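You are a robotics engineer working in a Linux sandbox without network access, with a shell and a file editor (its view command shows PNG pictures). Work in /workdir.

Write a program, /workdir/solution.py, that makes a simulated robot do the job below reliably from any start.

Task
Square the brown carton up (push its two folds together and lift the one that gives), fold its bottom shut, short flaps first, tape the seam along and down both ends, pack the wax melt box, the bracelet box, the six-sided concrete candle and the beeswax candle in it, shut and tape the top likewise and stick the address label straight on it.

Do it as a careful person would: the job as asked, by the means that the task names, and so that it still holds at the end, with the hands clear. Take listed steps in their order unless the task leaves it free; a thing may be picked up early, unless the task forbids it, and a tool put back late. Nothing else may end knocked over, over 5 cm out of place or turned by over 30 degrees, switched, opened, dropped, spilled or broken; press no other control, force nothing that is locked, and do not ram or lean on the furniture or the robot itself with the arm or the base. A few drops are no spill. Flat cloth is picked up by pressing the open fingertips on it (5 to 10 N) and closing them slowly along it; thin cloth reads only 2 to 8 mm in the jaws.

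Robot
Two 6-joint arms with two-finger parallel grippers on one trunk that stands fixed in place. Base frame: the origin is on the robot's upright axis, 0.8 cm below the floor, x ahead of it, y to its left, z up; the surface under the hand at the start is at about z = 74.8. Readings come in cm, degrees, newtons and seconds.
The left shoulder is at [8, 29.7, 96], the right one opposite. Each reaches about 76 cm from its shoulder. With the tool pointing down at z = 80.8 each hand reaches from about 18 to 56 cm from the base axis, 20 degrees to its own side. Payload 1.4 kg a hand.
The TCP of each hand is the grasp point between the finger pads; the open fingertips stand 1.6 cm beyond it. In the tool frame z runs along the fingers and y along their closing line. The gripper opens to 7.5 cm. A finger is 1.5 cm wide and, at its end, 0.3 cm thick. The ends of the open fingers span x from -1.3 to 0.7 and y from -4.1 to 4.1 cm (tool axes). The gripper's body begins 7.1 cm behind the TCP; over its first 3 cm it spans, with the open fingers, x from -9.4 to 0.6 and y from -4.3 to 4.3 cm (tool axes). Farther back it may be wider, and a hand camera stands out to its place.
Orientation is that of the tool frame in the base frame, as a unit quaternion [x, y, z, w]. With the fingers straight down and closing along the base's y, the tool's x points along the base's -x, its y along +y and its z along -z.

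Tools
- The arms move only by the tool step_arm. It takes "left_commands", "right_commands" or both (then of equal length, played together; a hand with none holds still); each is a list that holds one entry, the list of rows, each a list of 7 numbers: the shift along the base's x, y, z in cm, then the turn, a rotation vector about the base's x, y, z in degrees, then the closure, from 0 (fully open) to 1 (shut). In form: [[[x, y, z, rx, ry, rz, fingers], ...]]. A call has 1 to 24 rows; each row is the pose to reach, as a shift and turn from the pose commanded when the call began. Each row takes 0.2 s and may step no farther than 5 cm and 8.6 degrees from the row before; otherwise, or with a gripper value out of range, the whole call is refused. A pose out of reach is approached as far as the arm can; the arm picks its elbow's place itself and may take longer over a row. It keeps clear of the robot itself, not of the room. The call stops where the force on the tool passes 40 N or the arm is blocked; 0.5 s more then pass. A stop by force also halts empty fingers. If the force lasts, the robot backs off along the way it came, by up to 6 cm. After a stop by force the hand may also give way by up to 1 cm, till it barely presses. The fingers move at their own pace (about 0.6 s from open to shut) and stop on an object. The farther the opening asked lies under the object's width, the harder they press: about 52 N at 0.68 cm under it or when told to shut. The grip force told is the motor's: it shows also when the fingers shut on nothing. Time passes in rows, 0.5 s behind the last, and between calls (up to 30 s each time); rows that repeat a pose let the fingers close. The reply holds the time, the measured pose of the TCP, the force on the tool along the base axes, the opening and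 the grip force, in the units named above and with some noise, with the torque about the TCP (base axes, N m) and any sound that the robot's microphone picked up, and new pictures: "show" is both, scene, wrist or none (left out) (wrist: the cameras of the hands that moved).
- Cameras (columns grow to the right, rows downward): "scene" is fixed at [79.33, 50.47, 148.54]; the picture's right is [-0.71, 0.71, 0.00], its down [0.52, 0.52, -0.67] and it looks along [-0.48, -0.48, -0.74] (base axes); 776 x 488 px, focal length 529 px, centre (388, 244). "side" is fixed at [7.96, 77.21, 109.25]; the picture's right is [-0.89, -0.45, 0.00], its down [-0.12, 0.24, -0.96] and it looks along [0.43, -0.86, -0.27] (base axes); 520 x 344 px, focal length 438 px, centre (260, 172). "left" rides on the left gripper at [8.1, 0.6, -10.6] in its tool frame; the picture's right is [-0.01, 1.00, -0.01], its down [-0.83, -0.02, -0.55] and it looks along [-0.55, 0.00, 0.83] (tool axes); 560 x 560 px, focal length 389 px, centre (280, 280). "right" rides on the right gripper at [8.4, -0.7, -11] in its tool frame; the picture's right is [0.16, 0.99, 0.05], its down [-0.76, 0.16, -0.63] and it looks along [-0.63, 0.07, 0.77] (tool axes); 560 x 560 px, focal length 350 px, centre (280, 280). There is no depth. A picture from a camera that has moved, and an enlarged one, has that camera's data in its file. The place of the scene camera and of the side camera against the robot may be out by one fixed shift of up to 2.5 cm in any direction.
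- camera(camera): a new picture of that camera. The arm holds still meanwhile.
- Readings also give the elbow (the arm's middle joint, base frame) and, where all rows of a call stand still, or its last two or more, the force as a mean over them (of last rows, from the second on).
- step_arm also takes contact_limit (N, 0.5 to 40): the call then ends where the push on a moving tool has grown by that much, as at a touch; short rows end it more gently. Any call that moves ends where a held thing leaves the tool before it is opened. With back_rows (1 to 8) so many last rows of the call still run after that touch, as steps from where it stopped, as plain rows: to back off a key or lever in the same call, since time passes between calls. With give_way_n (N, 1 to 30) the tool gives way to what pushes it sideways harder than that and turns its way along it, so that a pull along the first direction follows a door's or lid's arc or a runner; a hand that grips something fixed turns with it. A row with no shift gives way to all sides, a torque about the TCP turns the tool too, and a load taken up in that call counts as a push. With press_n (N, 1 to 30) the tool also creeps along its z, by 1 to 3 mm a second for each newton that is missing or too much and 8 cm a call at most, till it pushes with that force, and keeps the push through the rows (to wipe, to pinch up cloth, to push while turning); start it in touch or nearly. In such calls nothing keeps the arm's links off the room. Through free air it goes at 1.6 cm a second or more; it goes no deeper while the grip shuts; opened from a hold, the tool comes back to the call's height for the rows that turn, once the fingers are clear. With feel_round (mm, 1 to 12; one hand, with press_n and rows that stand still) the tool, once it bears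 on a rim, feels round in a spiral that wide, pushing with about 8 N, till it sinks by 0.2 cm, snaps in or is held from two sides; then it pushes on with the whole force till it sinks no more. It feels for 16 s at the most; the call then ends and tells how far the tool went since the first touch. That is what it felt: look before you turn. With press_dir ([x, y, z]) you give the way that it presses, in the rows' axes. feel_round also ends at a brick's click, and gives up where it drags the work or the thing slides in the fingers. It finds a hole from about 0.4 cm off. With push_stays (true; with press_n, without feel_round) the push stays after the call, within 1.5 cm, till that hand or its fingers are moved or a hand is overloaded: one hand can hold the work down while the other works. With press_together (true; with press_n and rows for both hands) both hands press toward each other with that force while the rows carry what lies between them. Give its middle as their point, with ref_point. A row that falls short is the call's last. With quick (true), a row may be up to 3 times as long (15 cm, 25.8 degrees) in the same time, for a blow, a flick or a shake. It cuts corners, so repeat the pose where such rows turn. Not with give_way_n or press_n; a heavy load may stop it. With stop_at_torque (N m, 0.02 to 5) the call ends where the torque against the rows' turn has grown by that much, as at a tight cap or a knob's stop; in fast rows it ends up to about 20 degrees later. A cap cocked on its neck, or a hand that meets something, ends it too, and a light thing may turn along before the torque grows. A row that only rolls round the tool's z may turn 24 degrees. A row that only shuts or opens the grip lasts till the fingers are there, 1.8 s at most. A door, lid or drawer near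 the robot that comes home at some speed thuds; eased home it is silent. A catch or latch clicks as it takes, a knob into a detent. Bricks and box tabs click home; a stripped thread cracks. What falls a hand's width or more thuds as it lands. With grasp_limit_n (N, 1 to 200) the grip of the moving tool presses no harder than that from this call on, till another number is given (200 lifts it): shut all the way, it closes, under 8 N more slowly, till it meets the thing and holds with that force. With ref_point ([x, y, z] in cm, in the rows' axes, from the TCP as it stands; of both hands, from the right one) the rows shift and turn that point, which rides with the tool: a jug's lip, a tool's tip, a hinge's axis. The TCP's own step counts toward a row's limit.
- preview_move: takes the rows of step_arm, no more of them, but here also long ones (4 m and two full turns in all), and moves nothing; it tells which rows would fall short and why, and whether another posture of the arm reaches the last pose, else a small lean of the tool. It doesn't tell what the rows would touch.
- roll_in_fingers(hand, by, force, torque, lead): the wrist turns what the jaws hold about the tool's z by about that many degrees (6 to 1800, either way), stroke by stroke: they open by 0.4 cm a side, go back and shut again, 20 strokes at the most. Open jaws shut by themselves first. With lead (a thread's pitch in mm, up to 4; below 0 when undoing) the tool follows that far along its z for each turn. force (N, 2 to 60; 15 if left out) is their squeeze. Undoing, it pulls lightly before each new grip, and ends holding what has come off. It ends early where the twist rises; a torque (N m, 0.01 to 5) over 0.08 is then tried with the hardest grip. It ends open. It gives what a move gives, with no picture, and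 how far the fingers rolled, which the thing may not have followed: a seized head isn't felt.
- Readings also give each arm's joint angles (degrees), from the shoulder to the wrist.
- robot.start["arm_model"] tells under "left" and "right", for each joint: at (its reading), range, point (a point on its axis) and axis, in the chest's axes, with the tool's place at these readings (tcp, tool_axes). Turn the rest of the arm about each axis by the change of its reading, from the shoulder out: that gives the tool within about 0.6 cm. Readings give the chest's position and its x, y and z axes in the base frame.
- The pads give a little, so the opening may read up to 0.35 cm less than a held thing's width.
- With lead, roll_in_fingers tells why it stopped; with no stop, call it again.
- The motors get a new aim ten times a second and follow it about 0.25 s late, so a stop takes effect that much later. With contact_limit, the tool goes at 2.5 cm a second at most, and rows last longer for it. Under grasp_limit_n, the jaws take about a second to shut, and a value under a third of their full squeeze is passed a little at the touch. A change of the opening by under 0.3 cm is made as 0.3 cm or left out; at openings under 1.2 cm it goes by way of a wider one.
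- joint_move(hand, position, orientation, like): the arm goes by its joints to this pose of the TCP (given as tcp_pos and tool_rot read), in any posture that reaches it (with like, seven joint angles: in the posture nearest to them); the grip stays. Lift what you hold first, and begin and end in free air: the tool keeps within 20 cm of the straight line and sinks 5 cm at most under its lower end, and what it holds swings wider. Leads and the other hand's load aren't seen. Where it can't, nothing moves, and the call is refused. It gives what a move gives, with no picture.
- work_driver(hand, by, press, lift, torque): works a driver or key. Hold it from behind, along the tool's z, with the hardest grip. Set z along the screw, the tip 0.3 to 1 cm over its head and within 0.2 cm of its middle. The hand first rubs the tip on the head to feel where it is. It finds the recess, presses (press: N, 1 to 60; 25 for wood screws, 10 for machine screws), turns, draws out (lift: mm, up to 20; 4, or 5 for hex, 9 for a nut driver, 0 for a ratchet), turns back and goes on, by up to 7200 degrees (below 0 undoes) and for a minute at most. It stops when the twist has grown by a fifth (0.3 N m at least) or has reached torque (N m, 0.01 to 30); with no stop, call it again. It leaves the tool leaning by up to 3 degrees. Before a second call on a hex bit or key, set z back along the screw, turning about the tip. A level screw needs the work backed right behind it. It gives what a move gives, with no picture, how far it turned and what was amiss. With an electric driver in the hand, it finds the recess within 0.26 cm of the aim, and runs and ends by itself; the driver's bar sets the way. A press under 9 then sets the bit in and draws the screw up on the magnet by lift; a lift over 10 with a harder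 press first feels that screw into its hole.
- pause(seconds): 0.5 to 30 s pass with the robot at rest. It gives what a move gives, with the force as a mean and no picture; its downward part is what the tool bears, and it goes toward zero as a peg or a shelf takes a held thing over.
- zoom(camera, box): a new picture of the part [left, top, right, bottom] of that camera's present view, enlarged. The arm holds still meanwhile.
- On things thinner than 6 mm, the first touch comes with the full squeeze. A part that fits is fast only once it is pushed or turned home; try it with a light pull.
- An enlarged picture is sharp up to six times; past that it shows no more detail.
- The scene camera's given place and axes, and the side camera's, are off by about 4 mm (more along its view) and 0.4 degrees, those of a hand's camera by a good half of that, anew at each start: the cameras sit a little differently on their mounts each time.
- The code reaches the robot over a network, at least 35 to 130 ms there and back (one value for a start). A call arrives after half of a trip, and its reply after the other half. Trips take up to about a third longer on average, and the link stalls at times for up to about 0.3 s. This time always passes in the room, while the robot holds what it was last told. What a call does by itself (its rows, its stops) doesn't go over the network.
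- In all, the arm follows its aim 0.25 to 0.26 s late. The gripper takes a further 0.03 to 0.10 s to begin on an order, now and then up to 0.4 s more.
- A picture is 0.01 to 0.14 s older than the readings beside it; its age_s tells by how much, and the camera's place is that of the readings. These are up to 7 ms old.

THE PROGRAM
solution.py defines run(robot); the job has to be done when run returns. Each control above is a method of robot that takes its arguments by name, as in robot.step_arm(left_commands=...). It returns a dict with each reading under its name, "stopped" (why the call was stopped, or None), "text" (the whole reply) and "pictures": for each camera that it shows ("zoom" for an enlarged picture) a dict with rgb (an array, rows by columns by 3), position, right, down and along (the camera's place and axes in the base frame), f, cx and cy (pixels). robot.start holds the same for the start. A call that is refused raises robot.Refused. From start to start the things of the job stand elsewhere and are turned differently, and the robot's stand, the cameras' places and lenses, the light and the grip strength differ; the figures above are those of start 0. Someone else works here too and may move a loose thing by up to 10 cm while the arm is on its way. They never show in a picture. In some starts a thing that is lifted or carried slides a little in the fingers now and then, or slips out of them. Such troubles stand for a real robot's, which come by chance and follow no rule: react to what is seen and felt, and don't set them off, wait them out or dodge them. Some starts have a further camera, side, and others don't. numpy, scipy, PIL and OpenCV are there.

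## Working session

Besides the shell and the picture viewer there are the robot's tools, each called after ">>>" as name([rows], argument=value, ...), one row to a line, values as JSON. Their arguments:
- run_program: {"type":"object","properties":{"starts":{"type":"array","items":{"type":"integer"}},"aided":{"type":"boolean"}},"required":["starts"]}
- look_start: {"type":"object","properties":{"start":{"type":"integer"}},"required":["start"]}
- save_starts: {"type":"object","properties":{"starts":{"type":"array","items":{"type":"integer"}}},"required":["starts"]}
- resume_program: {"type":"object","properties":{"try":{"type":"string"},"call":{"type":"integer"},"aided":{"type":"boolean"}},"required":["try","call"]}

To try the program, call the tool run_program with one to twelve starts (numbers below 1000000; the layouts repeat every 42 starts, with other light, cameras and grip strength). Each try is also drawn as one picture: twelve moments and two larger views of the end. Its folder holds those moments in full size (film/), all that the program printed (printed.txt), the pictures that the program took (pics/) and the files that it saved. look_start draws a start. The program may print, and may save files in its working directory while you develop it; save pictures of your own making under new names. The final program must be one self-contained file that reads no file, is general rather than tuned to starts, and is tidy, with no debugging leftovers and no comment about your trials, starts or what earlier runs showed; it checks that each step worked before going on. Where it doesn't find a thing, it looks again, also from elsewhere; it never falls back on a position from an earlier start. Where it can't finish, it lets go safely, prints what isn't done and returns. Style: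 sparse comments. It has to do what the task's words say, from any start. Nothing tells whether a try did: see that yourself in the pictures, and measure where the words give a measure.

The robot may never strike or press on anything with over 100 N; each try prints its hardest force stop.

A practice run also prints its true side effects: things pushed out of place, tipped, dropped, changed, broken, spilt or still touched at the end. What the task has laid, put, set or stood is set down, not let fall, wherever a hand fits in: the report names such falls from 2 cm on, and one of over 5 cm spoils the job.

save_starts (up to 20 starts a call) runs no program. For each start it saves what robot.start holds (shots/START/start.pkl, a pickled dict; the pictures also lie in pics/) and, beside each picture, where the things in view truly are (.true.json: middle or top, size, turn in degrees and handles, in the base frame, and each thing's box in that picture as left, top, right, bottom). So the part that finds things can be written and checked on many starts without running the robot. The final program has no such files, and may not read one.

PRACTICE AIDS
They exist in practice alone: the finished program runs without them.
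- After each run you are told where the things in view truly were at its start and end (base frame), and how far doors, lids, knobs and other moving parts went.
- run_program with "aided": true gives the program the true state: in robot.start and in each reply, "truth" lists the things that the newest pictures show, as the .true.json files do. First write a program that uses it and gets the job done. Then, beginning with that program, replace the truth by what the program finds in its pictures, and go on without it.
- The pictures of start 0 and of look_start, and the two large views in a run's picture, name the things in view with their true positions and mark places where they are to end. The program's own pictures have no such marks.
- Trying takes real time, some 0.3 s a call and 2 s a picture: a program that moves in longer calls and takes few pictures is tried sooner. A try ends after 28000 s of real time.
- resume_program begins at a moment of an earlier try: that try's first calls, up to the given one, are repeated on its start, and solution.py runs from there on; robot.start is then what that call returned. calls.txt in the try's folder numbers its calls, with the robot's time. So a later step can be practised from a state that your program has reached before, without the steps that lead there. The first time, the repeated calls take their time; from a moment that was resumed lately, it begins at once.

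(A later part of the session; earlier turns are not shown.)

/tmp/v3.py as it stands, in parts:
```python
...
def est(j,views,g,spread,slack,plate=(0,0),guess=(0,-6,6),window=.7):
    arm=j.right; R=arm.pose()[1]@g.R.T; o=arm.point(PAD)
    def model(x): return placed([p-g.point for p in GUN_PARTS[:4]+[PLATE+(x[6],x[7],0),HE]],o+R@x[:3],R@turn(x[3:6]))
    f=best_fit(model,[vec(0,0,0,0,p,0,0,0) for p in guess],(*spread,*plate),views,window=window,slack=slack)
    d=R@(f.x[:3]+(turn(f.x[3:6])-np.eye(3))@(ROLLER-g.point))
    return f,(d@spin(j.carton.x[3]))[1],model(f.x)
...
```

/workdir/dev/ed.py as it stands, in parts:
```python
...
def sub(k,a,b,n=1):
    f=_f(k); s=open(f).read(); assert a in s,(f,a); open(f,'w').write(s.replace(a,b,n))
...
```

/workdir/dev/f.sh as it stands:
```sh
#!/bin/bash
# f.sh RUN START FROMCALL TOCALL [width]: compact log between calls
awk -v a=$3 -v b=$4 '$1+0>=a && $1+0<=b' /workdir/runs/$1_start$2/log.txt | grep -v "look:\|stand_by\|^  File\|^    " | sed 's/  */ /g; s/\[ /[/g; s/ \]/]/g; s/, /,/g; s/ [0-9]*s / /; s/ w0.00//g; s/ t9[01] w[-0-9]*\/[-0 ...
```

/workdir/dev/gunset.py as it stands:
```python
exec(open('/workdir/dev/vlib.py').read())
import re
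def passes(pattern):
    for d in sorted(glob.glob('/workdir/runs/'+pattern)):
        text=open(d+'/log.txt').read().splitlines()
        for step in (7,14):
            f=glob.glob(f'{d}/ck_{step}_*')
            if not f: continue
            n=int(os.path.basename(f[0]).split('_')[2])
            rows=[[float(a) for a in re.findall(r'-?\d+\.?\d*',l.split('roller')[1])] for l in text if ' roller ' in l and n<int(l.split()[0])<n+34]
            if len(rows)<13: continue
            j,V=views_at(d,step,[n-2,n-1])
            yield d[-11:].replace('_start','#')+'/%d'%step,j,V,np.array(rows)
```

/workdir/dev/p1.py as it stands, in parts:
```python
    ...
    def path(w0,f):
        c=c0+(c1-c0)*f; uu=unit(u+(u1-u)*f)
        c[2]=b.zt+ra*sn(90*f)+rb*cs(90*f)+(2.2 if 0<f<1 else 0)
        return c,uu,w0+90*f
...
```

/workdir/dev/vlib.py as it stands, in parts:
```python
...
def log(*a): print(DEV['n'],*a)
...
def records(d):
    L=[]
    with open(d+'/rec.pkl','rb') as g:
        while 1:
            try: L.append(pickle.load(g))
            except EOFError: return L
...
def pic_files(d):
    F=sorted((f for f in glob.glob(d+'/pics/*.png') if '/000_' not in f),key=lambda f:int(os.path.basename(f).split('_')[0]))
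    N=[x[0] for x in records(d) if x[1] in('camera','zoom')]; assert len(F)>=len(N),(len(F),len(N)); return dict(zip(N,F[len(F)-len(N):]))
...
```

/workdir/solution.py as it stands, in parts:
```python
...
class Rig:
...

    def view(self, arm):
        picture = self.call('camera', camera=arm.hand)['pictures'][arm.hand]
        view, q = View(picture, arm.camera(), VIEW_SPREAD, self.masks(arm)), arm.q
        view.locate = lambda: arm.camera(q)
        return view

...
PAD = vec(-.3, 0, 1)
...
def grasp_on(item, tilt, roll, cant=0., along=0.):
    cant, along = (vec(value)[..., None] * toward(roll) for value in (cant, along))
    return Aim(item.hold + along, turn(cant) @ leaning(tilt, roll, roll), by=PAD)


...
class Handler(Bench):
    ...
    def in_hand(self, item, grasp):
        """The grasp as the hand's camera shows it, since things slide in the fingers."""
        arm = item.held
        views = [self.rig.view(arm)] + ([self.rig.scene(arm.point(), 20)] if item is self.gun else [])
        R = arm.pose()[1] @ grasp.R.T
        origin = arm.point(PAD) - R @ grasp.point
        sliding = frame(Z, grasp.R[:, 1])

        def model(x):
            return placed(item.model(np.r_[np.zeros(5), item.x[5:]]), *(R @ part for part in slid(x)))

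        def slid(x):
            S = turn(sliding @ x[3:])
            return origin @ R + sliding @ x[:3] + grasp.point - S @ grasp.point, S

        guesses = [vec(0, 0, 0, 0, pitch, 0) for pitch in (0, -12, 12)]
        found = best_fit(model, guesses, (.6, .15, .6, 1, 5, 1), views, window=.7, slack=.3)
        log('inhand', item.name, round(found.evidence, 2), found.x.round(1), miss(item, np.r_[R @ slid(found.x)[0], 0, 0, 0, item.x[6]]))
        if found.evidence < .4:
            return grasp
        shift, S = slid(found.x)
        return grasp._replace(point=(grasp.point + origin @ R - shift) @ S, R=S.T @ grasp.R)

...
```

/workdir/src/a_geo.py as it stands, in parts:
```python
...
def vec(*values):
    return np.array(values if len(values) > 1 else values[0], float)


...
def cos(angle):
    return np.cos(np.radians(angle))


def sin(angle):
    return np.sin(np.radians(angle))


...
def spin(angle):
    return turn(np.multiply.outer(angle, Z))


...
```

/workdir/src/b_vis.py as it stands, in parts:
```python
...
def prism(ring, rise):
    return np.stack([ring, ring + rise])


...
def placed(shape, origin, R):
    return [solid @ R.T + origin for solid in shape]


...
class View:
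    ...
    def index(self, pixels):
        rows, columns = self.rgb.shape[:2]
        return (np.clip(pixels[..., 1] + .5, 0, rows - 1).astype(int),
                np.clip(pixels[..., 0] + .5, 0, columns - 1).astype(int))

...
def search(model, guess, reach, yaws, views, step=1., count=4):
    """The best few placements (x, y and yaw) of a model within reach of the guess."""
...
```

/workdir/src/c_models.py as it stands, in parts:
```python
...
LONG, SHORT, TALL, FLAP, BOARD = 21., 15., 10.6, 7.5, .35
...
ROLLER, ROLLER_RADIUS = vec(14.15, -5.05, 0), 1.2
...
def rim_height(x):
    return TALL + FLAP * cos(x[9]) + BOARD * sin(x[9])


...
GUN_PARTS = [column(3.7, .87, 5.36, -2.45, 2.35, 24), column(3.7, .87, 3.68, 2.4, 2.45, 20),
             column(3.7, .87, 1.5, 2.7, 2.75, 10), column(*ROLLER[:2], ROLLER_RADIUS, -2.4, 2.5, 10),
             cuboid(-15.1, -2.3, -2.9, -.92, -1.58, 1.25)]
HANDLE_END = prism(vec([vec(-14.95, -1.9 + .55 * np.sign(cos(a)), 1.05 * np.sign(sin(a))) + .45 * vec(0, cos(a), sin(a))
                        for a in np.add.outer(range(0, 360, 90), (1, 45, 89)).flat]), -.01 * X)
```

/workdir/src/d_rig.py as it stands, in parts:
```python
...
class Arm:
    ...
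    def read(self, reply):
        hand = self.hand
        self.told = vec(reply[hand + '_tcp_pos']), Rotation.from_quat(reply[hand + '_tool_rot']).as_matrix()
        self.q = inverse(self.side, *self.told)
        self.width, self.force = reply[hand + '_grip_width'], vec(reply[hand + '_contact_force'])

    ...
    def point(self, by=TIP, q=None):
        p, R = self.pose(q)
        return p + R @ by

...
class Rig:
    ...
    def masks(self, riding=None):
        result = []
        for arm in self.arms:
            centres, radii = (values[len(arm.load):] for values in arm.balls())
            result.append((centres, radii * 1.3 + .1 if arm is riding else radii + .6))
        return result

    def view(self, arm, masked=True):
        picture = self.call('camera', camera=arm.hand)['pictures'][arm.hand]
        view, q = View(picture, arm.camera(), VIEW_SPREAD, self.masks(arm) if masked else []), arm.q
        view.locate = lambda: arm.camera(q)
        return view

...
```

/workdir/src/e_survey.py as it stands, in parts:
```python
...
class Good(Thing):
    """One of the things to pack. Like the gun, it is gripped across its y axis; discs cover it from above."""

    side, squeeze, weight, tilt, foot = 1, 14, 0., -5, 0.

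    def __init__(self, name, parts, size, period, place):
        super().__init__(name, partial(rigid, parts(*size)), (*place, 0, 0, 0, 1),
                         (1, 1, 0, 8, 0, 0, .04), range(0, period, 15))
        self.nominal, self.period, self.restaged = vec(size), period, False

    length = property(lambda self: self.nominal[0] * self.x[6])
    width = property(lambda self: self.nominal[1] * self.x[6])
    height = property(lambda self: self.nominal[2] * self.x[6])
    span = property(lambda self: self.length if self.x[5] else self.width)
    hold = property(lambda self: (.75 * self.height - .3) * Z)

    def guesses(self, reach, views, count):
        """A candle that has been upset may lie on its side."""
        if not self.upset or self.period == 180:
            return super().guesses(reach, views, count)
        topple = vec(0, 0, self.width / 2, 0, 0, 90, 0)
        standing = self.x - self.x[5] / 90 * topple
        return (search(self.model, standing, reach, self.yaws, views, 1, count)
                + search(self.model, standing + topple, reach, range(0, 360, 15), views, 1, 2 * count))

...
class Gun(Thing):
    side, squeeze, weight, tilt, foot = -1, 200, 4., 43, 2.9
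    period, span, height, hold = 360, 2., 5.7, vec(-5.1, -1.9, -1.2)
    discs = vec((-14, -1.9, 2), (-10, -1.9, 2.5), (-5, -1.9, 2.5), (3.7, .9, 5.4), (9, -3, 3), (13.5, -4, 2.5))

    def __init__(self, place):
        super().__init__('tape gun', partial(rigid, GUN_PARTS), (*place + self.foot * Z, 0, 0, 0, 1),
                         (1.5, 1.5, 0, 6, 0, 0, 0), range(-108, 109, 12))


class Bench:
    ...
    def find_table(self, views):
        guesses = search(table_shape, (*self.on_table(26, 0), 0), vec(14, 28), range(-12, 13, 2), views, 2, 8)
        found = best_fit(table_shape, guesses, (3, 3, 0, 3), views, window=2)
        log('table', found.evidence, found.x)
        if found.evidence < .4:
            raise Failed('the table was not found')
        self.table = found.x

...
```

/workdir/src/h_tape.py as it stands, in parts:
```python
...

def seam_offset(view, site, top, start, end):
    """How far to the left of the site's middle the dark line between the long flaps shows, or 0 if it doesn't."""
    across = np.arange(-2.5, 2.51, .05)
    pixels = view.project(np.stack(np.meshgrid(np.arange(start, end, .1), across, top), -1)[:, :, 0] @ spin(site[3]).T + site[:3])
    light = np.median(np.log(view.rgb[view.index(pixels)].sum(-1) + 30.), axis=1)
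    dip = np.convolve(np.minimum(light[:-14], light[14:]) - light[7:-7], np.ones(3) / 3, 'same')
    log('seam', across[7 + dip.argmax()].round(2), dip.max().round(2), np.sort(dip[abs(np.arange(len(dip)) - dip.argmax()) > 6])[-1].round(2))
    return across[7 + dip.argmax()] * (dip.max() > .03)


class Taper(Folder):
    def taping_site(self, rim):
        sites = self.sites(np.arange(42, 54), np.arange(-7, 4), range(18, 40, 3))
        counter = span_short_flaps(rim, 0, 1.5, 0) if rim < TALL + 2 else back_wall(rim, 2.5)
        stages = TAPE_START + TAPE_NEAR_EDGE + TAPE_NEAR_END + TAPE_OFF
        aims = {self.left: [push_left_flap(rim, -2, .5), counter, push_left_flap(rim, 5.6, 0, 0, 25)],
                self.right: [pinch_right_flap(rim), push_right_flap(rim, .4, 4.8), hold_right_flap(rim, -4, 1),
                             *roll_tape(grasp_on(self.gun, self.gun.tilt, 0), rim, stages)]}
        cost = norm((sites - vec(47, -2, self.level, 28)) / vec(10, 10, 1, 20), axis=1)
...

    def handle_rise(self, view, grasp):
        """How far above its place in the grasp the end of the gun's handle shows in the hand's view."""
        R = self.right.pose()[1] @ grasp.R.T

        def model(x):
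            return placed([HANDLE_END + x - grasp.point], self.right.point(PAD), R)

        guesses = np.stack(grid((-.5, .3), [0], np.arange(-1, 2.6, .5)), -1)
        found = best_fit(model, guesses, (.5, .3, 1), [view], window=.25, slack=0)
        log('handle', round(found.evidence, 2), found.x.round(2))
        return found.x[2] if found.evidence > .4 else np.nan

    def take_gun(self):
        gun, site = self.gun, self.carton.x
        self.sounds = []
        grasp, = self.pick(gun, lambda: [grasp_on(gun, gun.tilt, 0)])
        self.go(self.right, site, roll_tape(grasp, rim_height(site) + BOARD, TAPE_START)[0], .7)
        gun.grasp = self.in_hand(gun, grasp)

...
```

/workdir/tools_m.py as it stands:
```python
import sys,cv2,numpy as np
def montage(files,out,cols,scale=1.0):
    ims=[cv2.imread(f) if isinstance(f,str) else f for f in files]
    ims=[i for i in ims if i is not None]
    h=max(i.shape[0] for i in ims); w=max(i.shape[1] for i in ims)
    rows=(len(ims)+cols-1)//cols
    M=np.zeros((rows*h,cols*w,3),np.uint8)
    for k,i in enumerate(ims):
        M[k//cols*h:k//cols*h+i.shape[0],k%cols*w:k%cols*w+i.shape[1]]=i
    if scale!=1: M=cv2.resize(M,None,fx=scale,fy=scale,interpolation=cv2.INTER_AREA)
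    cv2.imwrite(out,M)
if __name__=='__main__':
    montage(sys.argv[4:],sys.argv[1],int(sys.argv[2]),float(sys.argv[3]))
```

```bash
cd /workdir && cat > /tmp/v4.py <<'E'
src=open('/tmp/v3.py').read().split('out=[];A=[]')[0]; exec(src)
PLATE=PLATE+(-.25,.52,0)
from multiprocessing import Pool
def one(d):
  o=[]
  for tag,j,V,rows in passes(os.path.basename(d)):
    g=grasp_on(j.gun,j.gun.tilt,0); x=j.carton.x; top=rim_height(x)+BOARD
    by=lambda g: PAD+(ROLLER-g.point)@g.R
    old=((j.right.point(by(j.gun.grasp))-j.right.point(by(g)))@spin(x[3]))[1]
    s=seam_offset(V[0],x,top,5,9.5)
    dy=(rows[:,5]-rows[:,1])[[0,4,8,10,12,14]].mean()+old
    r=[est(j,V,g,sp,sl,guess=gu,window=w) for sp,sl,gu,w in (((.4,.15,.4,1,5,1),.5,(0,-6,6),.7),((.6,.15,.6,1,5,1),.3,(0,-12,12),.7),((.3,.1,.2,.5,4,.5),1,(0,6,12),.5),((.3,.1,.2,.5,4,.5),.3,(0,6,12),.5))]
    o.append((tag,[dy,s,old,*[a[1] for a in r],*[a[0].evidence for a in r]]))
  return o
with Pool(9) as p: O=sum(p.map(one,sorted(glob.glob('/workdir/runs/08[01]_start*')+glob.glob('/workdir/runs/079_start*'))),[])
for t,a in O: print(t,vec(a).round(2))
A=vec([a for t,a in O])
for k in range(2,7):
    print(k,[( (r:=A[:,0]+w*A[:,1]-A[:,k]).mean().round(2).item(),r.std().round(2).item(),abs(r-r.mean()).max().round(2).item()) for w in (0,.5,1)],np.linalg.lstsq(np.c_[A[:,[k,1]],np.ones(len(A))],A[:,0],rcond=None)[0])
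E
nproc; time python3 /tmp/v4.py
```

```text
2
080#45/7 [-0.81  0.4  -0.74 -0.82 -0.82 -0.73 -0.79  0.59  0.6   0.56  0.57]
080#45/14 [-0.34  0.3  -0.84 -0.91 -0.93 -0.81 -0.87  0.63  0.63  0.62  0.59]
080#47/7 [-0.55  0.25 -0.82 -0.7  -1.22 -0.54 -1.3   0.64  0.57  0.67  0.53]
080#47/14 [0.84 0.65 0.29 0.52 0.57 0.99 0.4  0.62 0.58 0.66 0.59]
080#53/7 [ 0.1   0.05 -0.19 -0.34 -0.3  -0.4  -0.24  0.65  0.65  0.66  0.64]
080#53/14 [ 0.01  0.1  -0.26 -0.41 -0.35 -0.47 -0.3   0.64  0.65  0.63  0.61]
080#54/7 [0.16 0.3  0.23 0.23 0.42 0.05 0.32 0.56 0.58 0.58 0.57]
080#54/14 [0.76 0.1  0.88 0.87 1.63 0.6  1.01 0.54 0.51 0.57 0.52]
080#57/7 [-0.15  0.3   0.05  0.22  0.55 -0.03  0.48  0.53  0.51  0.57  0.51]
080#57/14 [ 0.21  0.05  0.02  0.13  0.35 -0.    0.38  0.54  0.53  0.6   0.54]
080#58/7 [ 0.9  -0.25  0.    0.6   0.68  0.21  0.79  0.55  0.55  0.55  0.54]
080#59/7 [ 0.31  0.25 -0.34 -0.05 -0.07 -0.03  0.08  0.37  0.32  0.42  0.28]
080#59/14 [-0.13  0.4   0.   -0.02 -0.01 -0.06 -0.01  0.43  0.41  0.45  0.38]
080#60/7 [-0.33 -0.   -0.08 -0.22 -0.17 -0.24 -0.14  0.53  0.48  0.57  0.47]
080#60/14 [ 0.03 -0.   -0.22 -0.29 -0.25 -0.33 -0.2   0.58  0.56  0.59  0.56]
080#61/7 [ 0.36 -0.05  0.02 -0.06 -0.06 -0.1  -0.11  0.62  0.63  0.62  0.62]
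080#61/14 [ 0.04  0.1  -0.21 -0.3  -0.33 -0.24 -0.35  0.66  0.66  0.66  0.64]
081#45/7 [-0.68  0.1  -0.72 -0.77  0.48 -0.74 -0.67  0.47  0.36  0.57  0.58]
081#45/14 [ 0.42  0.05 -0.04  0.35  0.33  0.94  0.25  0.6   0.62  0.48  0.48]
081#58/7 [ 0.15 -0.05  0.    0.5   0.62  0.19  0.74  0.52  0.53  0.55  0.51]
081#58/14 [ 0.33 -0.3   0.    0.35  0.55  0.16  0.75  0.58  0.57  0.54  0.53]
081#59/7 [-0.23  0.55  0.   -0.06 -0.07 -0.06  0.06  0.4   0.35  0.45  0.33]
081#59/14 [ 0.27  0.2   0.   -0.09  0.45  0.35  0.3   0.37  0.31  0.36  0.23]
081#62/7 [0.01 0.35 0.26 0.81 0.88 0.23 0.29 0.63 0.63 0.66 0.65]
081#62/14 [0.08 0.4  0.26 0.73 0.76 0.42 0.6  0.63 0.64 0.63 0.62]
081#63/7 [ 0.18  0.4   0.55  0.34  0.52 -0.44  0.66  0.56  0.53  0.59  0.46]
081#63/14 [0.51 0.3  1.13 0.21 1.39 0.38 1.48 0.52 0.45 0.53 0.42]
081#64/7 [0.42 0.05 0.8  0.99 1.48 1.18 1.44 0.63 0.57 0.64 0.59]
081#64/14 [1.26 0.25 1.55 1.46 1.52 1.34 1.56 0.63 0.62 0.63 0.59]
081#65/7 [1.52 0.1  0.   2.11 2.83 2.15 2.01 0.55 0.49 0.53 0.53]
081#84/7 [-0.2  -0.    0.05 -0.12 -0.06 -0.12 -0.05  0.64  0.61  0.63  0.62]
081#84/14 [ 0.12  0.2  -0.24 -0.36 -0.34 -0.32 -0.32  0.59  0.58  0.59  0.59]
081#85/7 [-0.21  0.1  -0.04 -0.02  0.07 -0.09  0.08  0.67  0.65  0.65  0.64]
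081#85/14 [-0.3   0.45  0.23  0.11 -0.01  0.12 -0.11  0.66  0.63  0.64  0.67]
2 [(0.1, 0.43, 1.41), (0.19, 0.4, 1.38), (0.28, 0.41, 1.34)] [ 0.65 -0.6   0.23]
3 [(0.0, 0.35, 0.8), (0.09, 0.35, 0.72), (0.18, 0.38, 0.79)] [ 0.65 -0.35  0.12]
4 [(-0.18, 0.52, 1.14), (-0.09, 0.52, 1.18), (0.0, 0.55, 1.22)] [ 0.48 -0.28  0.04]
5 [(0.04, 0.35, 0.8), (0.13, 0.33, 0.87), (0.22, 0.36, 0.93)] [ 0.66 -0.43  0.16]
6 [(-0.09, 0.42, 0.93), (-0.0, 0.43, 0.99), (0.09, 0.46, 1.06)] [ 0.57 -0.21  0.05]
real	0m18.482s
user	0m33.264s
sys	0m2.828s
```

```bash
cd /workdir && python3 - <<'E'
s=open('/tmp/v4.py').read()
a=s.index('(((.4,.15'); b=s.index(']\n',a)
s=s[:a]+"(((.3,.25,.2,.5,4,1.5),1,(0,6,12),.5),((.3,.3,.1,.5,3,2),1,(0,6,12),.5),((.3,.3,.2,.5,2,2),.6,(0,6,12),.5),((.3,.3,.2,.5,3,2),1,(0,8),.7))"+s[b:]
s=s.replace("for t,a in O: print(t,vec(a).round(2))","for t,a in O:\n    if max(abs(vec(a[3:7])-a[0]))>.5: print(t,vec(a).round(2))")
open('/tmp/v4.py','w').write(s)
E
python3 /tmp/v4.py
```

```text
080#53/7 [ 0.1   0.05 -0.19 -0.4  -0.38 -0.36 -0.4   0.66  0.66  0.64  0.66]
080#58/7 [ 0.9  -0.25  0.    0.11  0.08  0.16  0.12  0.57  0.57  0.56  0.56]
081#45/7 [-0.68  0.1  -0.72 -0.62 -0.6  -0.64  0.22  0.59  0.56  0.58  0.43]
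081#45/14 [ 0.42  0.05 -0.04  0.89  1.04  0.24  0.42  0.48  0.47  0.47  0.61]
081#63/7 [ 0.18  0.4   0.55 -0.45 -0.44 -0.35 -0.52  0.61  0.6   0.57  0.61]
081#64/7 [0.42 0.05 0.8  0.89 1.18 0.82 0.88 0.65 0.64 0.64 0.65]
081#65/7 [1.52 0.1  0.   2.06 2.06 2.07 2.41 0.55 0.53 0.54 0.56]
2 [(0.1, 0.43, 1.41), (0.19, 0.4, 1.38), (0.28, 0.41, 1.34)] [ 0.65 -0.6   0.23]
3 [(0.07, 0.31, 0.72), (0.16, 0.29, 0.68), (0.25, 0.31, 0.79)] [ 0.72 -0.49  0.18]
4 [(0.06, 0.35, 0.82), (0.15, 0.33, 0.88), (0.24, 0.35, 0.95)] [ 0.68 -0.49  0.18]
5 [(0.07, 0.28, 0.66), (0.16, 0.27, 0.66), (0.25, 0.29, 0.7)] [ 0.75 -0.49  0.18]
6 [(0.06, 0.38, 0.97), (0.15, 0.36, 1.01), (0.24, 0.37, 1.05)] [ 0.65 -0.49  0.18]
```

```bash
cd /workdir && cat dev/ed.py && python3 - <<'E'
exec(open('/workdir/dev/ed.py').read())
import re
s=open('src/h_tape.py').read()
a=s.index('def seam_offset'); b=s.index('class Taper'); s=s[:a]+s[b:]
a=s.index('    def handle_rise'); b=s.index('    def take_gun'); s=s[:a]+s[b:]
open('src/h_tape.py','w').write(s)
sub('d','def view(self, arm, masked=True):','def view(self, arm):')
sub('d','self.masks(arm) if masked else []','self.masks(arm)')
s=open('src/c_models.py').read()
s=s[:s.index('HANDLE_END')]+'''SIDE_PLATE = prism(vec((-3.55, 2.1, -2.9), (-3.55, -3.4, -2.9), (15.45, -4.9, -2.9), (6.85, 2.1, -2.9)), .2 * Z)
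HANDLE_END = prism(vec([vec(-14.87, -1.9 + .55 * np.sign(cos(a)), 1.05 * np.sign(sin(a))) + .45 * vec(0, cos(a), sin(a))
                        for a in np.add.outer(range(0, 360, 90), (1, 45, 89)).flat]), -.09 * X)
'''
open('src/c_models.py','w').write(s)
sub('e','''    side, squeeze, weight, tilt, foot = 1, 14, 0., -5, 0.
''','''    side, squeeze, weight, tilt, foot = 1, 14, 0., -5, 0.
    pivots, play, slack = (0, -12, 12), (.6, .15, .6, 1, 5, 1), .3
''')
sub('e','''    hold = property(lambda self: (.75 * self.height - .3) * Z)
''','''    hold = property(lambda self: (.75 * self.height - .3) * Z)
    held_parts = property(lambda self: self.model(np.r_[np.zeros(5), self.x[5:]]))
''')
sub('e','''    period, span, height, hold = 360''','''    pivots, play, slack = (0, 6, 12), (.3, .3, .2, .5, 2, 2), .6
    held_parts = [*GUN_PARTS[:-1], SIDE_PLATE, HANDLE_END]
    period, span, height, hold = 360''')
sub('f','placed(item.model(np.r_[np.zeros(5), item.x[5:]]), *','placed(item.held_parts, *')
sub('f','for pitch in (0, -12, 12)]','for pitch in item.pivots]')
sub('f','(.6, .15, .6, 1, 5, 1), views, window=.7, slack=.3)','item.play, views, window=.6, slack=item.slack)')
sub('f','''        if found.evidence < .4:
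            return grasp''','''        if found.evidence < (.33 if item is self.gun else .4):
            return grasp''')
E
dev/f.sh 081 65 255 480 170 | cut -c1-200 | grep -v ' roller ' | head -90
```

```text
import glob
def _f(k): return glob.glob(f'/workdir/src/{k}_*.py')[0] if len(k)==1 else k
def sub(k,a,b,n=1):
    f=_f(k); s=open(f).read(); assert a in s,(f,a); open(f,'w').write(s.replace(a,b,n))
def cut(k,a,b,new):
    """replace from a up to (not including) b; b=None: to the end"""
    f=_f(k); s=open(f).read(); i=s.index(a); j=s.index(b,i+1) if b else len(s); open(f,'w').write(s[:i]+new+s[j:])
256 watch 0.55 [48. -1.6 74.9 32.9 87.9 90. 90. 90. 90. 0.] ERR[0.3 0.7 -0.2] 1 C[43.8,4.3,87.9] y-148 B91,92,90,89 T-,0,-0,-
256 strip 0.25867269984917035 [0.54 0.58 0.] -2.882975246856976
261 watch 0.58 [48.4 -1.3 74.9 32.5 92.2 90.1 96.7 89.5 85.6 0.] ERR[0.3 0.7 -0.2] 0 C[43.8,4.3,87.9] y-148 B91,92,90,89 T-,0,-0,-
264 lower_right_flap:1762 R[48. -8. 97.1] F[-11 -2 -4] m-1 C[43.8,4.3,87.9] y-148 B91,92,90,89 T-,0,-,1 
265 lower_right_flap:1763 R[47.2 -6.3 92.9] F[-3 -3 24] m3 C[43.7,4.4,87.9] y-148 B91,92,90,90 T-,0,-,-0 
268 watch 0.59 [48.4 -1.1 74.9 32.5 92.4 91.1 92.2 91. 92.9 0.] ERR[0.3 0.7 -0.2] 1 C[43.7,4.5,87.9] y-148 B91,92,90,90 T-,0,-,-1
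269 fold_left_flap:1771 L[41. 7.3 99.3] F[6 0 1] m21 C[43.7,4.5,87.9] y-148 B91,92,90,90 T-,0,-,-1 
270 fold_left_flap:1773 L[47.7 -3.2 96.4] F[-5 4 1] m26 gap1.0 C[43.7,4.5,87.9] y-148 B91,92,90,90 T-,0,-,-1 
271 fold_left_flap:1776 L[48.4 -4. 92.7] F[-1 1 17] m27 gap1.0 C[43.7,4.5,87.9] y-148 B94,92,90,90 T-,-,1,-1 
272 fold_left_flap:1777 R[48.6 -10.4 102.7] F[8 0 3] m1 C[43.7,4.4,87.9] y-148 B94,92,90,90 T-,-,1,-0 
273 fold_left_flap:1778 L[48.1 -4.1 92.7] F[1 -1 21] m24 C[43.7,4.4,87.9] y-148 B93,92,90,90 T-,0,-,-0 
276 watch 0.6 [48.6 -1.5 74.9 32.8 91.7 90.1 102.9 90.2 92.4 0.] ERR[0.5 0.4 -0.2] 1 C[43.7,4.4,87.9] y-148 B92,92,90,90 T-,0,-,-0
279 see tape gun 0.64 [61.18 -44.68 77.85 285.59 0. 0. 1.] ERR(old)[0.5 0.4 -0.1] -0
280 pick:1194 R[58.1 -40.2 81.7] F[-2 0 3] w5.00 m34 C[43.7,4.4,87.9] y-148 B92,92,90,90 T-,-,-,- 
281 see tape gun 0.62 [61.13 -44.71 77.85 285.45 0. 0. 1.] ERR[0.4 0.4 -0.1] -1
281 see tape gun 0.68 [61.16 -44.7 77.85 285.53 0. 0. 1.] ERR[0.5 0.4 -0.1] -0
282 pick:1198 R[58. -40.3 76.1] F[-3 1 2] w5.00 m39 C[43.7,4.4,87.9] y-148 B92,92,90,90 T-,-,-,- 
283 take:1167 R[58. -40.4 76.1] F[-3 0 2] w2.20 m41 C[43.7,4.4,87.9] y-148 B92,92,90,90 T-,-,-,- 
284 pick:1201 R[58.1 -40.3 81.7] F[0 0 -8] w2.20 m36 C[43.7,4.4,87.9] y-148 B92,92,90,90 T-,-,-,- 
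285 take_gun:1840 !!STOP stopped in row 7 (right hand): the held thing left the tool; the commanded pose is now the measured one R[61.4 -36.8 99.3] F[0 0 0] m25 C[43.7,4.
285 !!TROUBLE stopped in row 7 (right hand): the held thing left the tool; the commanded pose is now the measured one
286 release:1178 R[61.4 -36.9 99.3] F[-6 0 -3] w4.00 m34 C[43.7,4.4,87.9] y-148 B91,92,90,90 T-,0,-,-0 
287 withdraw:2266 L[48.4 -2.4 100.8] F[-1 -1 -4] m26 C[43.7,4.4,87.9] y-148 B91,92,90,90 T-,-,1,-0 
294 watch 0.59 [48.3 -1.4 74.9 32.7 92.4 90.2 110.9 90.3 92.4 0.] ERR[0.2 0.5 -0.2] 1 C[43.7,4.4,87.9] y-148 B91,92,90,90 T-,0,1,-
295 lower_right_flap:1762 R[48. -8.3 97.] F[-11 -3 -4] m-1 C[43.7,4.4,87.9] y-148 B91,92,90,90 T-,0,-,-0 
296 lower_right_flap:1763 R[47.1 -6.5 92.8] F[-1 -2 24] m3 C[43.5,4.7,87.9] y-148 B91,92,90,90 T-,0,-,-2 
299 watch 0.55 [48.2 -1. 74.9 32.7 92. 91.8 90.6 90.9 89.1 0.] ERR[0.3 0.6 -0.2] 1 C[43.5,4.7,87.9] y-148 B91,92,90,90 T-,0,-,-2
300 fold_left_flap:1771 L[41. 7.6 99.4] F[0 0 3] m26 C[43.5,4.7,87.9] y-148 B91,92,90,90 T-,0,-,-2 
301 fold_left_flap:1773 L[47.5 -3. 96.4] F[-5 3 1] m25 gap1.3 C[43.5,4.7,87.9] y-148 B91,92,90,90 T-,0,-,-2 
302 fold_left_flap:1776 L[48.3 -3.9 92.7] F[-1 0 16] m27 gap1.3 C[43.5,4.7,87.9] y-148 B94,92,90,90 T-,-,3,-3 
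303 fold_left_flap:1777 R[48.6 -10.3 102.7] F[11 0 4] m2 C[43.7,4.5,87.9] y-148 B94,92,90,90 T-,-,1,-1 
304 fold_left_flap:1778 L[47.9 -4.1 92.7] F[3 -1 21] m24 C[43.7,4.5,87.9] y-148 B92,92,90,90 T-,0,-,-1 
307 watch 0.59 [48.5 -1.7 74.9 33. 91.4 90.1 24.3 90.1 88.2 0.] ERR[0.4 0.1 -0.2] 1 C[43.7,4.5,87.9] y-148 B91,92,90,90 T-,0,-,-1
310 see tape gun 0.2 [57.66 -48.62 77.85 285.49 0. 0. 1.] ERR(old)[-2.9 -3.6 -5.4] -1
342 !!TROUBLE the tape gun was not found
343 withdraw:2266 L[49.5 -1.4 102.1] F[0 -1 -5] m25 C[43.6,4.6,87.9] y-148 B91,92,90,90 T-,-,2,- 
348 watch 0.55 [48.4 -1.4 74.9 32.8 92.1 90.5 13.5 90.3 90. 0.] ERR[0.4 0.3 -0.2] 1 C[43.6,4.6,87.9] y-148 B91,92,90,90 T-,0,2,-
349 lower_right_flap:1762 R[48.4 -8.4 97.] F[-11 -3 -4] m-1 C[43.6,4.6,87.9] y-148 B91,92,90,90 T-,0,-,-0 
350 lower_right_flap:1763 R[47.3 -6.6 92.8] F[0 -1 25] m2 C[43.5,4.8,87.9] y-148 B91,92,90,90 T-,0,-,-2 
353 watch 0.55 [48.2 -0.9 74.9 33. 93.2 91.2 95.5 107.4 95.1 0.] ERR[0.1 0.6 -0.2] 1 C[43.5,4.8,87.9] y-148 B91,92,90,90 T-,0,-,-2
354 fold_left_flap:1771 L[40.9 7.7 99.5] F[-1 0 3] m26 C[43.5,4.8,87.9] y-148 B91,92,90,90 T-,0,-,-2 
355 fold_left_flap:1773 L[47.5 -2.9 96.4] F[-5 4 1] m25 gap1.4 C[43.5,4.8,87.9] y-148 B91,92,90,90 T-,0,-,-2 
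356 fold_left_flap:1776 L[48.2 -3.6 92.7] F[0 1 17] m26 gap1.6 C[43.4,4.8,87.9] y-148 B93,92,90,90 T-,-,4,-2 
357 fold_left_flap:1777 R[48.7 -10.5 102.7] F[10 1 5] m1 C[43.6,4.6,87.9] y-148 B94,92,90,90 T-,-,2,-0 
358 fold_left_flap:1778 L[47.8 -3.8 92.7] F[2 -1 22] m23 C[43.6,4.6,87.9] y-148 B92,92,90,90 T-,0,-,-0 
361 watch 0.57 [48.2 -1.3 74.9 32.8 91.2 91.1 93.6 62.9 89.1 0.] ERR[0.3 0.4 -0.2] 1 C[43.6,4.7,87.9] y-148 B91,92,90,90 T-,0,-,-0
361 !!TROUBLE the long flaps are not shut
362 withdraw:2266 L[44.8 1.1 102.8] F[0 -1 -4] m21 C[43.4,4.8,87.9] y-148 B91,92,90,90 T-,0,2,- 
367 watch 0.58 [48.2 -1. 74.9 33. 91.9 90.4 103.2 90.2 89.1 0.] ERR[0.4 0.5 -0.2] 1 C[43.4,4.8,87.9] y-148 B91,92,90,90 T-,0,2,-
368 lower_right_flap:1762 R[48.1 -8. 97.] F[-11 -3 -5] m-1 C[43.4,4.8,87.9] y-148 B91,92,90,90 T-,0,-,0 
369 lower_right_flap:1763 R[47.1 -6.2 92.8] F[-3 -3 24] m3 C[43.3,5.1,87.9] y-148 B91,92,90,90 T-,0,-,-2 
372 watch 0.53 [48. -0.5 74.9 33.2 91.7 91.3 94.1 108. 93.8 0.] ERR[0.3 0.7 -0.2] 1 C[43.3,5.1,87.9] y-148 B91,92,90,90 T-,0,-,-2
373 fold_left_flap:1771 L[40.7 8.1 99.2] F[6 -2 1] m25 C[43.3,5.1,87.9] y-148 B91,92,90,90 T-,0,-,-2 
374 fold_left_flap:1773 L[47.4 -2.5 96.4] F[-6 4 1] m24 gap1.4 C[43.3,5.1,87.9] y-148 B91,92,90,90 T-,0,-,-2 
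375 fold_left_flap:1776 L[47.9 -3.3 92.7] F[-1 0 18] m25 gap1.5 C[43.3,5.1,87.9] y-148 B94,92,90,90 T-,-,4,-2 
376 fold_left_flap:1777 R[48.5 -10.1 102.7] F[4 0 1] m1 C[43.4,4.9,87.9] y-148 B94,92,90,90 T-,-,2,-0 
377 fold_left_flap:1778 L[47.7 -3.5 92.6] F[2 0 21] m22 C[43.4,4.9,87.9] y-148 B92,92,90,90 T-,-,2,-0 
380 watch 0.58 [48.4 -1.4 74.9 32.9 91.9 90.4 94.6 90.3 95.1 0.] ERR[0.6 0.1 -0.2] 1 C[43.4,4.9,87.9] y-148 B92,92,90,90 T-,-,2,-0
383 see tape gun 0.19 [78.49 -52.93 77.85 296.65 0. 0. 1.] ERR(old)[17.9 -7.9 -5.4] 11
415 !!TROUBLE the tape gun was not found
416 withdraw:2266 L[44.7 -1.6 100.1] F[6 -2 -2] m21 C[43.3,5.1,87.9] y-148 B91,92,90,90 T-,-,2,- 
421 watch 0.58 [48.1 -0.8 74.9 32.8 92.1 90.3 103.7 90.3 89.8 0.] ERR[0.4 0.4 -0.2] 1 C[43.3,5.1,87.9] y-148 B91,92,90,90 T-,0,-,-0
422 lower_right_flap:1762 R[47.9 -7.7 96.9] F[-11 -3 -5] m-0 C[43.3,5.1,87.9] y-148 B91,92,90,90 T-,0,-,-0 
423 lower_right_flap:1763 R[47. -6. 92.8] F[-2 -4 24] m3 C[43.2,5.2,87.9] y-148 B91,92,90,90 T-,0,-,-2 
426 watch 0.55 [48. -0.3 74.9 32.7 92.3 91. 96.5 90.9 87.8 0.] ERR[0.4 0.8 -0.2] 1 C[43.2,5.2,87.9] y-148 B91,92,90,90 T-,0,-,-2
427 fold_left_flap:1771 L[40.7 8.4 99.1] F[4 -2 1] m25 C[43.2,5.2,87.9] y-148 B91,92,90,90 T-,0,-,-2 
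428 fold_left_flap:1773 L[47.4 -2.3 96.4] F[-5 4 2] m24 gap1.3 C[43.2,5.2,87.9] y-148 B91,92,90,90 T-,0,-,-2 
429 fold_left_flap:1776 L[47.8 -3.2 92.7] F[0 2 17] m25 gap1.5 C[43.2,5.2,87.9] y-148 B93,92,90,90 T-,-,4,-2 
430 fold_left_flap:1777 R[48.4 -9.8 102.8] F[3 -1 0] m2 C[43.3,5.1,87.9] y-148 B93,92,90,90 T-,-,2,-0 
431 fold_left_flap:1778 L[47.6 -3.4 92.7] F[1 -1 21] m22 C[43.3,5.0,87.9] y-148 B92,92,90,90 T-,-,2,0 
434 watch 0.58 [48.2 -1.1 74.9 32.9 91.8 90.2 36. 90.1 90.2 0.] ERR[0.5 0.2 -0.2] 1 C[43.3,5.0,87.9] y-148 B92,92,90,90 T-,-,2,0
437 see tape gun 0.2 [79.39 -48.59 77.85 261.15 0. 0. 1.] ERR(old)[18.8 -3.6 -5.4] -25
469 !!TROUBLE the tape gun was not found
469 Traceback (most recent call last):
470 withdraw:2266 L[47.7 1.7 105.8] F[-2 -1 -3] m23 C[43.2,5.2,87.9] y-148 B91,92,90,90 T-,-,2,- 
```

```bash
cd /workdir && cat src/y_run.py
```

```text
# ---------------------------------------------------------------- the job

ATTEMPTS = 6


class Job(Packer):
    STEPS = (('survey', 'finding the things'),
             ('make_room', 'making room for the carton'),
             ('square', 'squaring the carton'),
             ('stand', 'standing it bottom up'),
             ('fold_short_flaps', 'folding the short bottom flaps'),
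             ('fold_long_flaps', 'folding the long bottom flaps'),
             ('take_gun', 'taking the tape gun'),
             ('tape', 'taping the bottom'),
             ('turn_over', 'turning the carton over'),
             ('open_top', 'opening its top'),
             ('pack', 'packing the goods'),
             ('fold_top_short_flaps', 'folding the short top flaps'),
             ('fold_long_flaps', 'folding the long top flaps'),
             ('take_gun', 'taking the tape gun again'),
             ('tape', 'taping the top'),
             ('label', 'sticking the label on'),
             ('smooth_label', 'smoothing the label down'),
             ('put_gun_back', 'putting the tape gun back'))

    def withdraw(self, arm):
        p, R = arm.pose()
        back, up, ahead, aside = grid((0, 3, 6), (3, 6, 9, 12), (-3, 0, 3), (-3, 0, 3, 6, 9))
        shifts = np.c_[ahead, aside * arm.side, up] - np.outer(back, R[:, 2])
        q = arm.joints(p + shifts[:, None] * vec(.5, 1)[:, None], R, ZERO)
        cost = norm(shifts - 7 * Z + 3 * R[:, 2], axis=1) / 5 + 4 * lack(self.rig.other(arm).distance(*arm.balls(q)).min(1), 10)
        best, _ = self.rig.choose({arm: q}, cost)
        self.rig.move({arm: [arm.to(p + fraction * shifts[best], R, by=ZERO) for fraction in (0, .5, 1)]}, 1.5)

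    def note_slip(self, thing):
        arm, carton = thing.held, self.carton
        carried = arm.point(arm.load.mean(0)) - corners(thing.shape).mean(0)
        self.release(thing, thing.x[:4] + np.r_[carried[:2], 0, 0], 4)
        thing.upset = True
        if thing in self.goods and carton.model is standing_carton and carton.holds(thing.middle):
            thing.packed = carton.slot_of(thing.x)

    def back_off(self, *arms):
        """Frees the hands after a mishap."""
        for thing in self.things:
            if thing.held and (thing is self.carton or thing.held.width < thing.span - 1):
                self.note_slip(thing)
        for arm in sorted(arms, key=lambda arm: -arm.point()[2]):
            if self.rig.gap(arm, arm.q) < 2.5:
                with suppress(Failed):
                    self.withdraw(arm)
        for thing in self.things:
            if thing.held:
                self.put(thing, thing.x, thing.grasp)

    def recover(self, step):
        if step == 'take_gun':
            return self.back_off(self.right)
        self.back_off(*self.rig.arms)
        if step in ('survey', 'make_room', 'put_gun_back'):
            return
        if self.carton.model is lying_carton:
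            self.watch_tube()
        elif self.carton.model is tumbling_carton:
            self.watch_tumbling()
        elif step == 'tape':
            self.prepare_to_tape_again()
        else:
            self.watch(*self.rig.arms)

    def do(self, step):
        for attempt in range(ATTEMPTS):
            self.rig.attempt = min(attempt, 3)
            try:
                if attempt:
                    self.recover(step)
                return getattr(self, step)()
            except self.rig.troubles as trouble:
                log('!!TROUBLE', trouble)
                if attempt == ATTEMPTS - 1:
                    raise

    def give_up(self):
        for action in (partial(self.back_off, *self.rig.arms), *(partial(self.rig.stand_by, arm) for arm in self.rig.arms)):
            try:
                action()
            except self.rig.troubles as trouble:
                print('The hands may not be clear:', trouble)


def run(robot):
    job = Job(robot)
    for done, (step, _) in enumerate(job.STEPS):
        try:
            job.do(step)
        except job.rig.troubles as trouble:
            job.give_up()
            print(f'Stopped because {trouble}. Not done:', ', '.join(words for _, words in job.STEPS[done:]))
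            return
    print('The carton is packed, taped and labelled.')
```

```bash
cd /workdir && ls runs/081_start65 | grep -v ck_ ; cat > /tmp/v5.py <<'E'
exec(open('/workdir/dev/vlib.py').read())
d='/workdir/runs/081_start65'
for n,tool,k,x in records(d):
    if 283<n<345:
        for t in x.get('truth',[]):
            if t['name']=='red tape gun': print(n,t)
    if n in(285,286): print(x.get('heard'),x['stopped'])
P=pic_files(d)
ims=[cv2.resize(cv2.imread(P[n]),(388,300)) for n in sorted(P) if 308<n<343][:12]
cv2.imwrite('/tmp/o.png',np.vstack([np.hstack(ims[i:i+4]) for i in range(0,12,4)]))
E
python3 /tmp/v5.py | cut -c1-250
```

```text
calls.txt
film
film.png
log.txt
pics
printed.txt
rec.pkl
solution.py
start.pkl
284 {'name': 'red tape gun', 'centre': [60.6, -45.0, 83.2], 'size': [30.7, 12.5, 5.8], 'yaw': -74.0, 'tilt': 0, 'foot_top_z': [80.2, 86.2], 'handles': [[56.4, -36.5, 83.3]]}
None stopped in row 7 (right hand): the held thing left the tool; the commanded pose is now the measured one
None None
```

View /tmp/o.png

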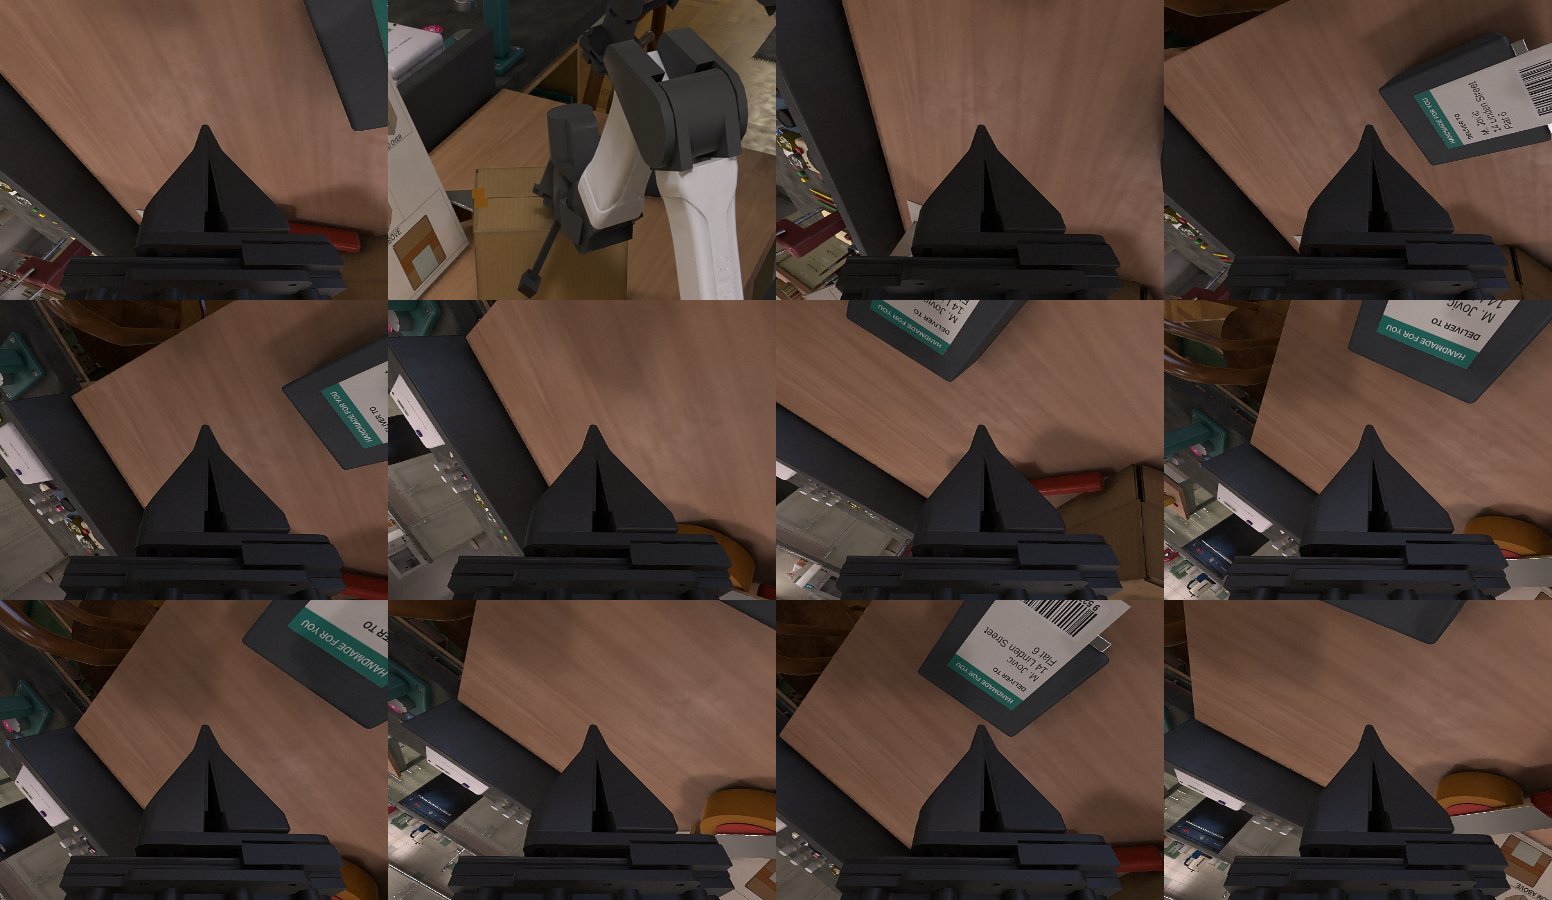

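```bash
cd /workdir && cat > /tmp/v5.py <<'E'
exec(open('/workdir/dev/vlib.py').read())
import re
tot=0;picks=0
for d in sorted(glob.glob('/workdir/runs/0[5-8]*_start*')):
    if not os.path.exists(d+'/log.txt'): continue
    L=open(d+'/log.txt').read().splitlines()
    p=sum(' take:' in l and ' R[' in l and re.search(r'w2\.[012]',l) is not None for l in L); picks+=p; tot+=p>0
    S=[l for l in L if 'STOP' in l and 'left the tool' in l and re.search(r'(take_gun|put|pick|run_tape|roll|shift|pack\w*|stow\w*):',l)]
    if not S: continue
    R=records(d)
    for l in S:
        n=int(l.split()[0]); hand='right' if '(right hand)' in l else 'left'
        after=[(m,t['centre'],t['tilt']) for m,_,_,x in R if m>n for t in x.get('truth',[]) if t['name']=='red tape gun'][:1] if hand=='right' else ''
        print(d[-12:],l.split()[0],l.split()[2],re.search(r'row \d+',l)[0],re.search(r'[LR]\[.*?\]',l)[0],after)
print(tot,picks)
E
python3 /tmp/v5.py | cut -c1-250
```

```text
/074_start21 87 pick:1115 row 5 L[35.6 31.4 80.6] 
s/074_start8 80 pick:1115 row 6 R[ 46.6 -24.9  82.5] [(81, [50.1, -24.1, 77.7], 0)]
/075_start45 52 put:1162 row 7 L[49.8 36.2 82.7] 
/075_start45 98 pick:1133 row 5 L[56.6 24.5 81.1] 
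/075_start48 328 pick:1133 row 5 L[59.4 49.3 81.2] 
/076_start47 245 put:1192 row 22 R[ 34.7 -32.9  84.3] [(246, [29.7, -32.8, 77.5], 0)]
/076_start52 56 put:1192 row 5 L[33.5 39.8 82.7] 
/080_start45 548 pick:1197 row 6 R[ 46.1 -44.3  83. ] [(549, [47.3, -48.1, 77.8], 0)]
/080_start58 75 pick:1197 row 6 L[64.  10.6 83.3] 
/080_start58 232 take_gun:1833 row 8 R[ 50.  -35.6  91.8] [(233, [51.1, -35.2, 77.3], 0)]
/081_start58 392 pick:1201 row 5 L[55.6 34.2 80.5] 
/081_start58 457 pick:1201 row 6 L[35.4 25.6 82.9] 
/081_start62 443 pack_one:2111 row 10 L[52.6 39.8 88.8] 
/081_start62 504 pick:1201 row 5 L[38.2 44.2 84.4] 
/081_start65 285 take_gun:1840 row 7 R[ 61.4 -36.8  99.3] [(471, [63.4, -15.4, 77.7], 176)]
83 227
```

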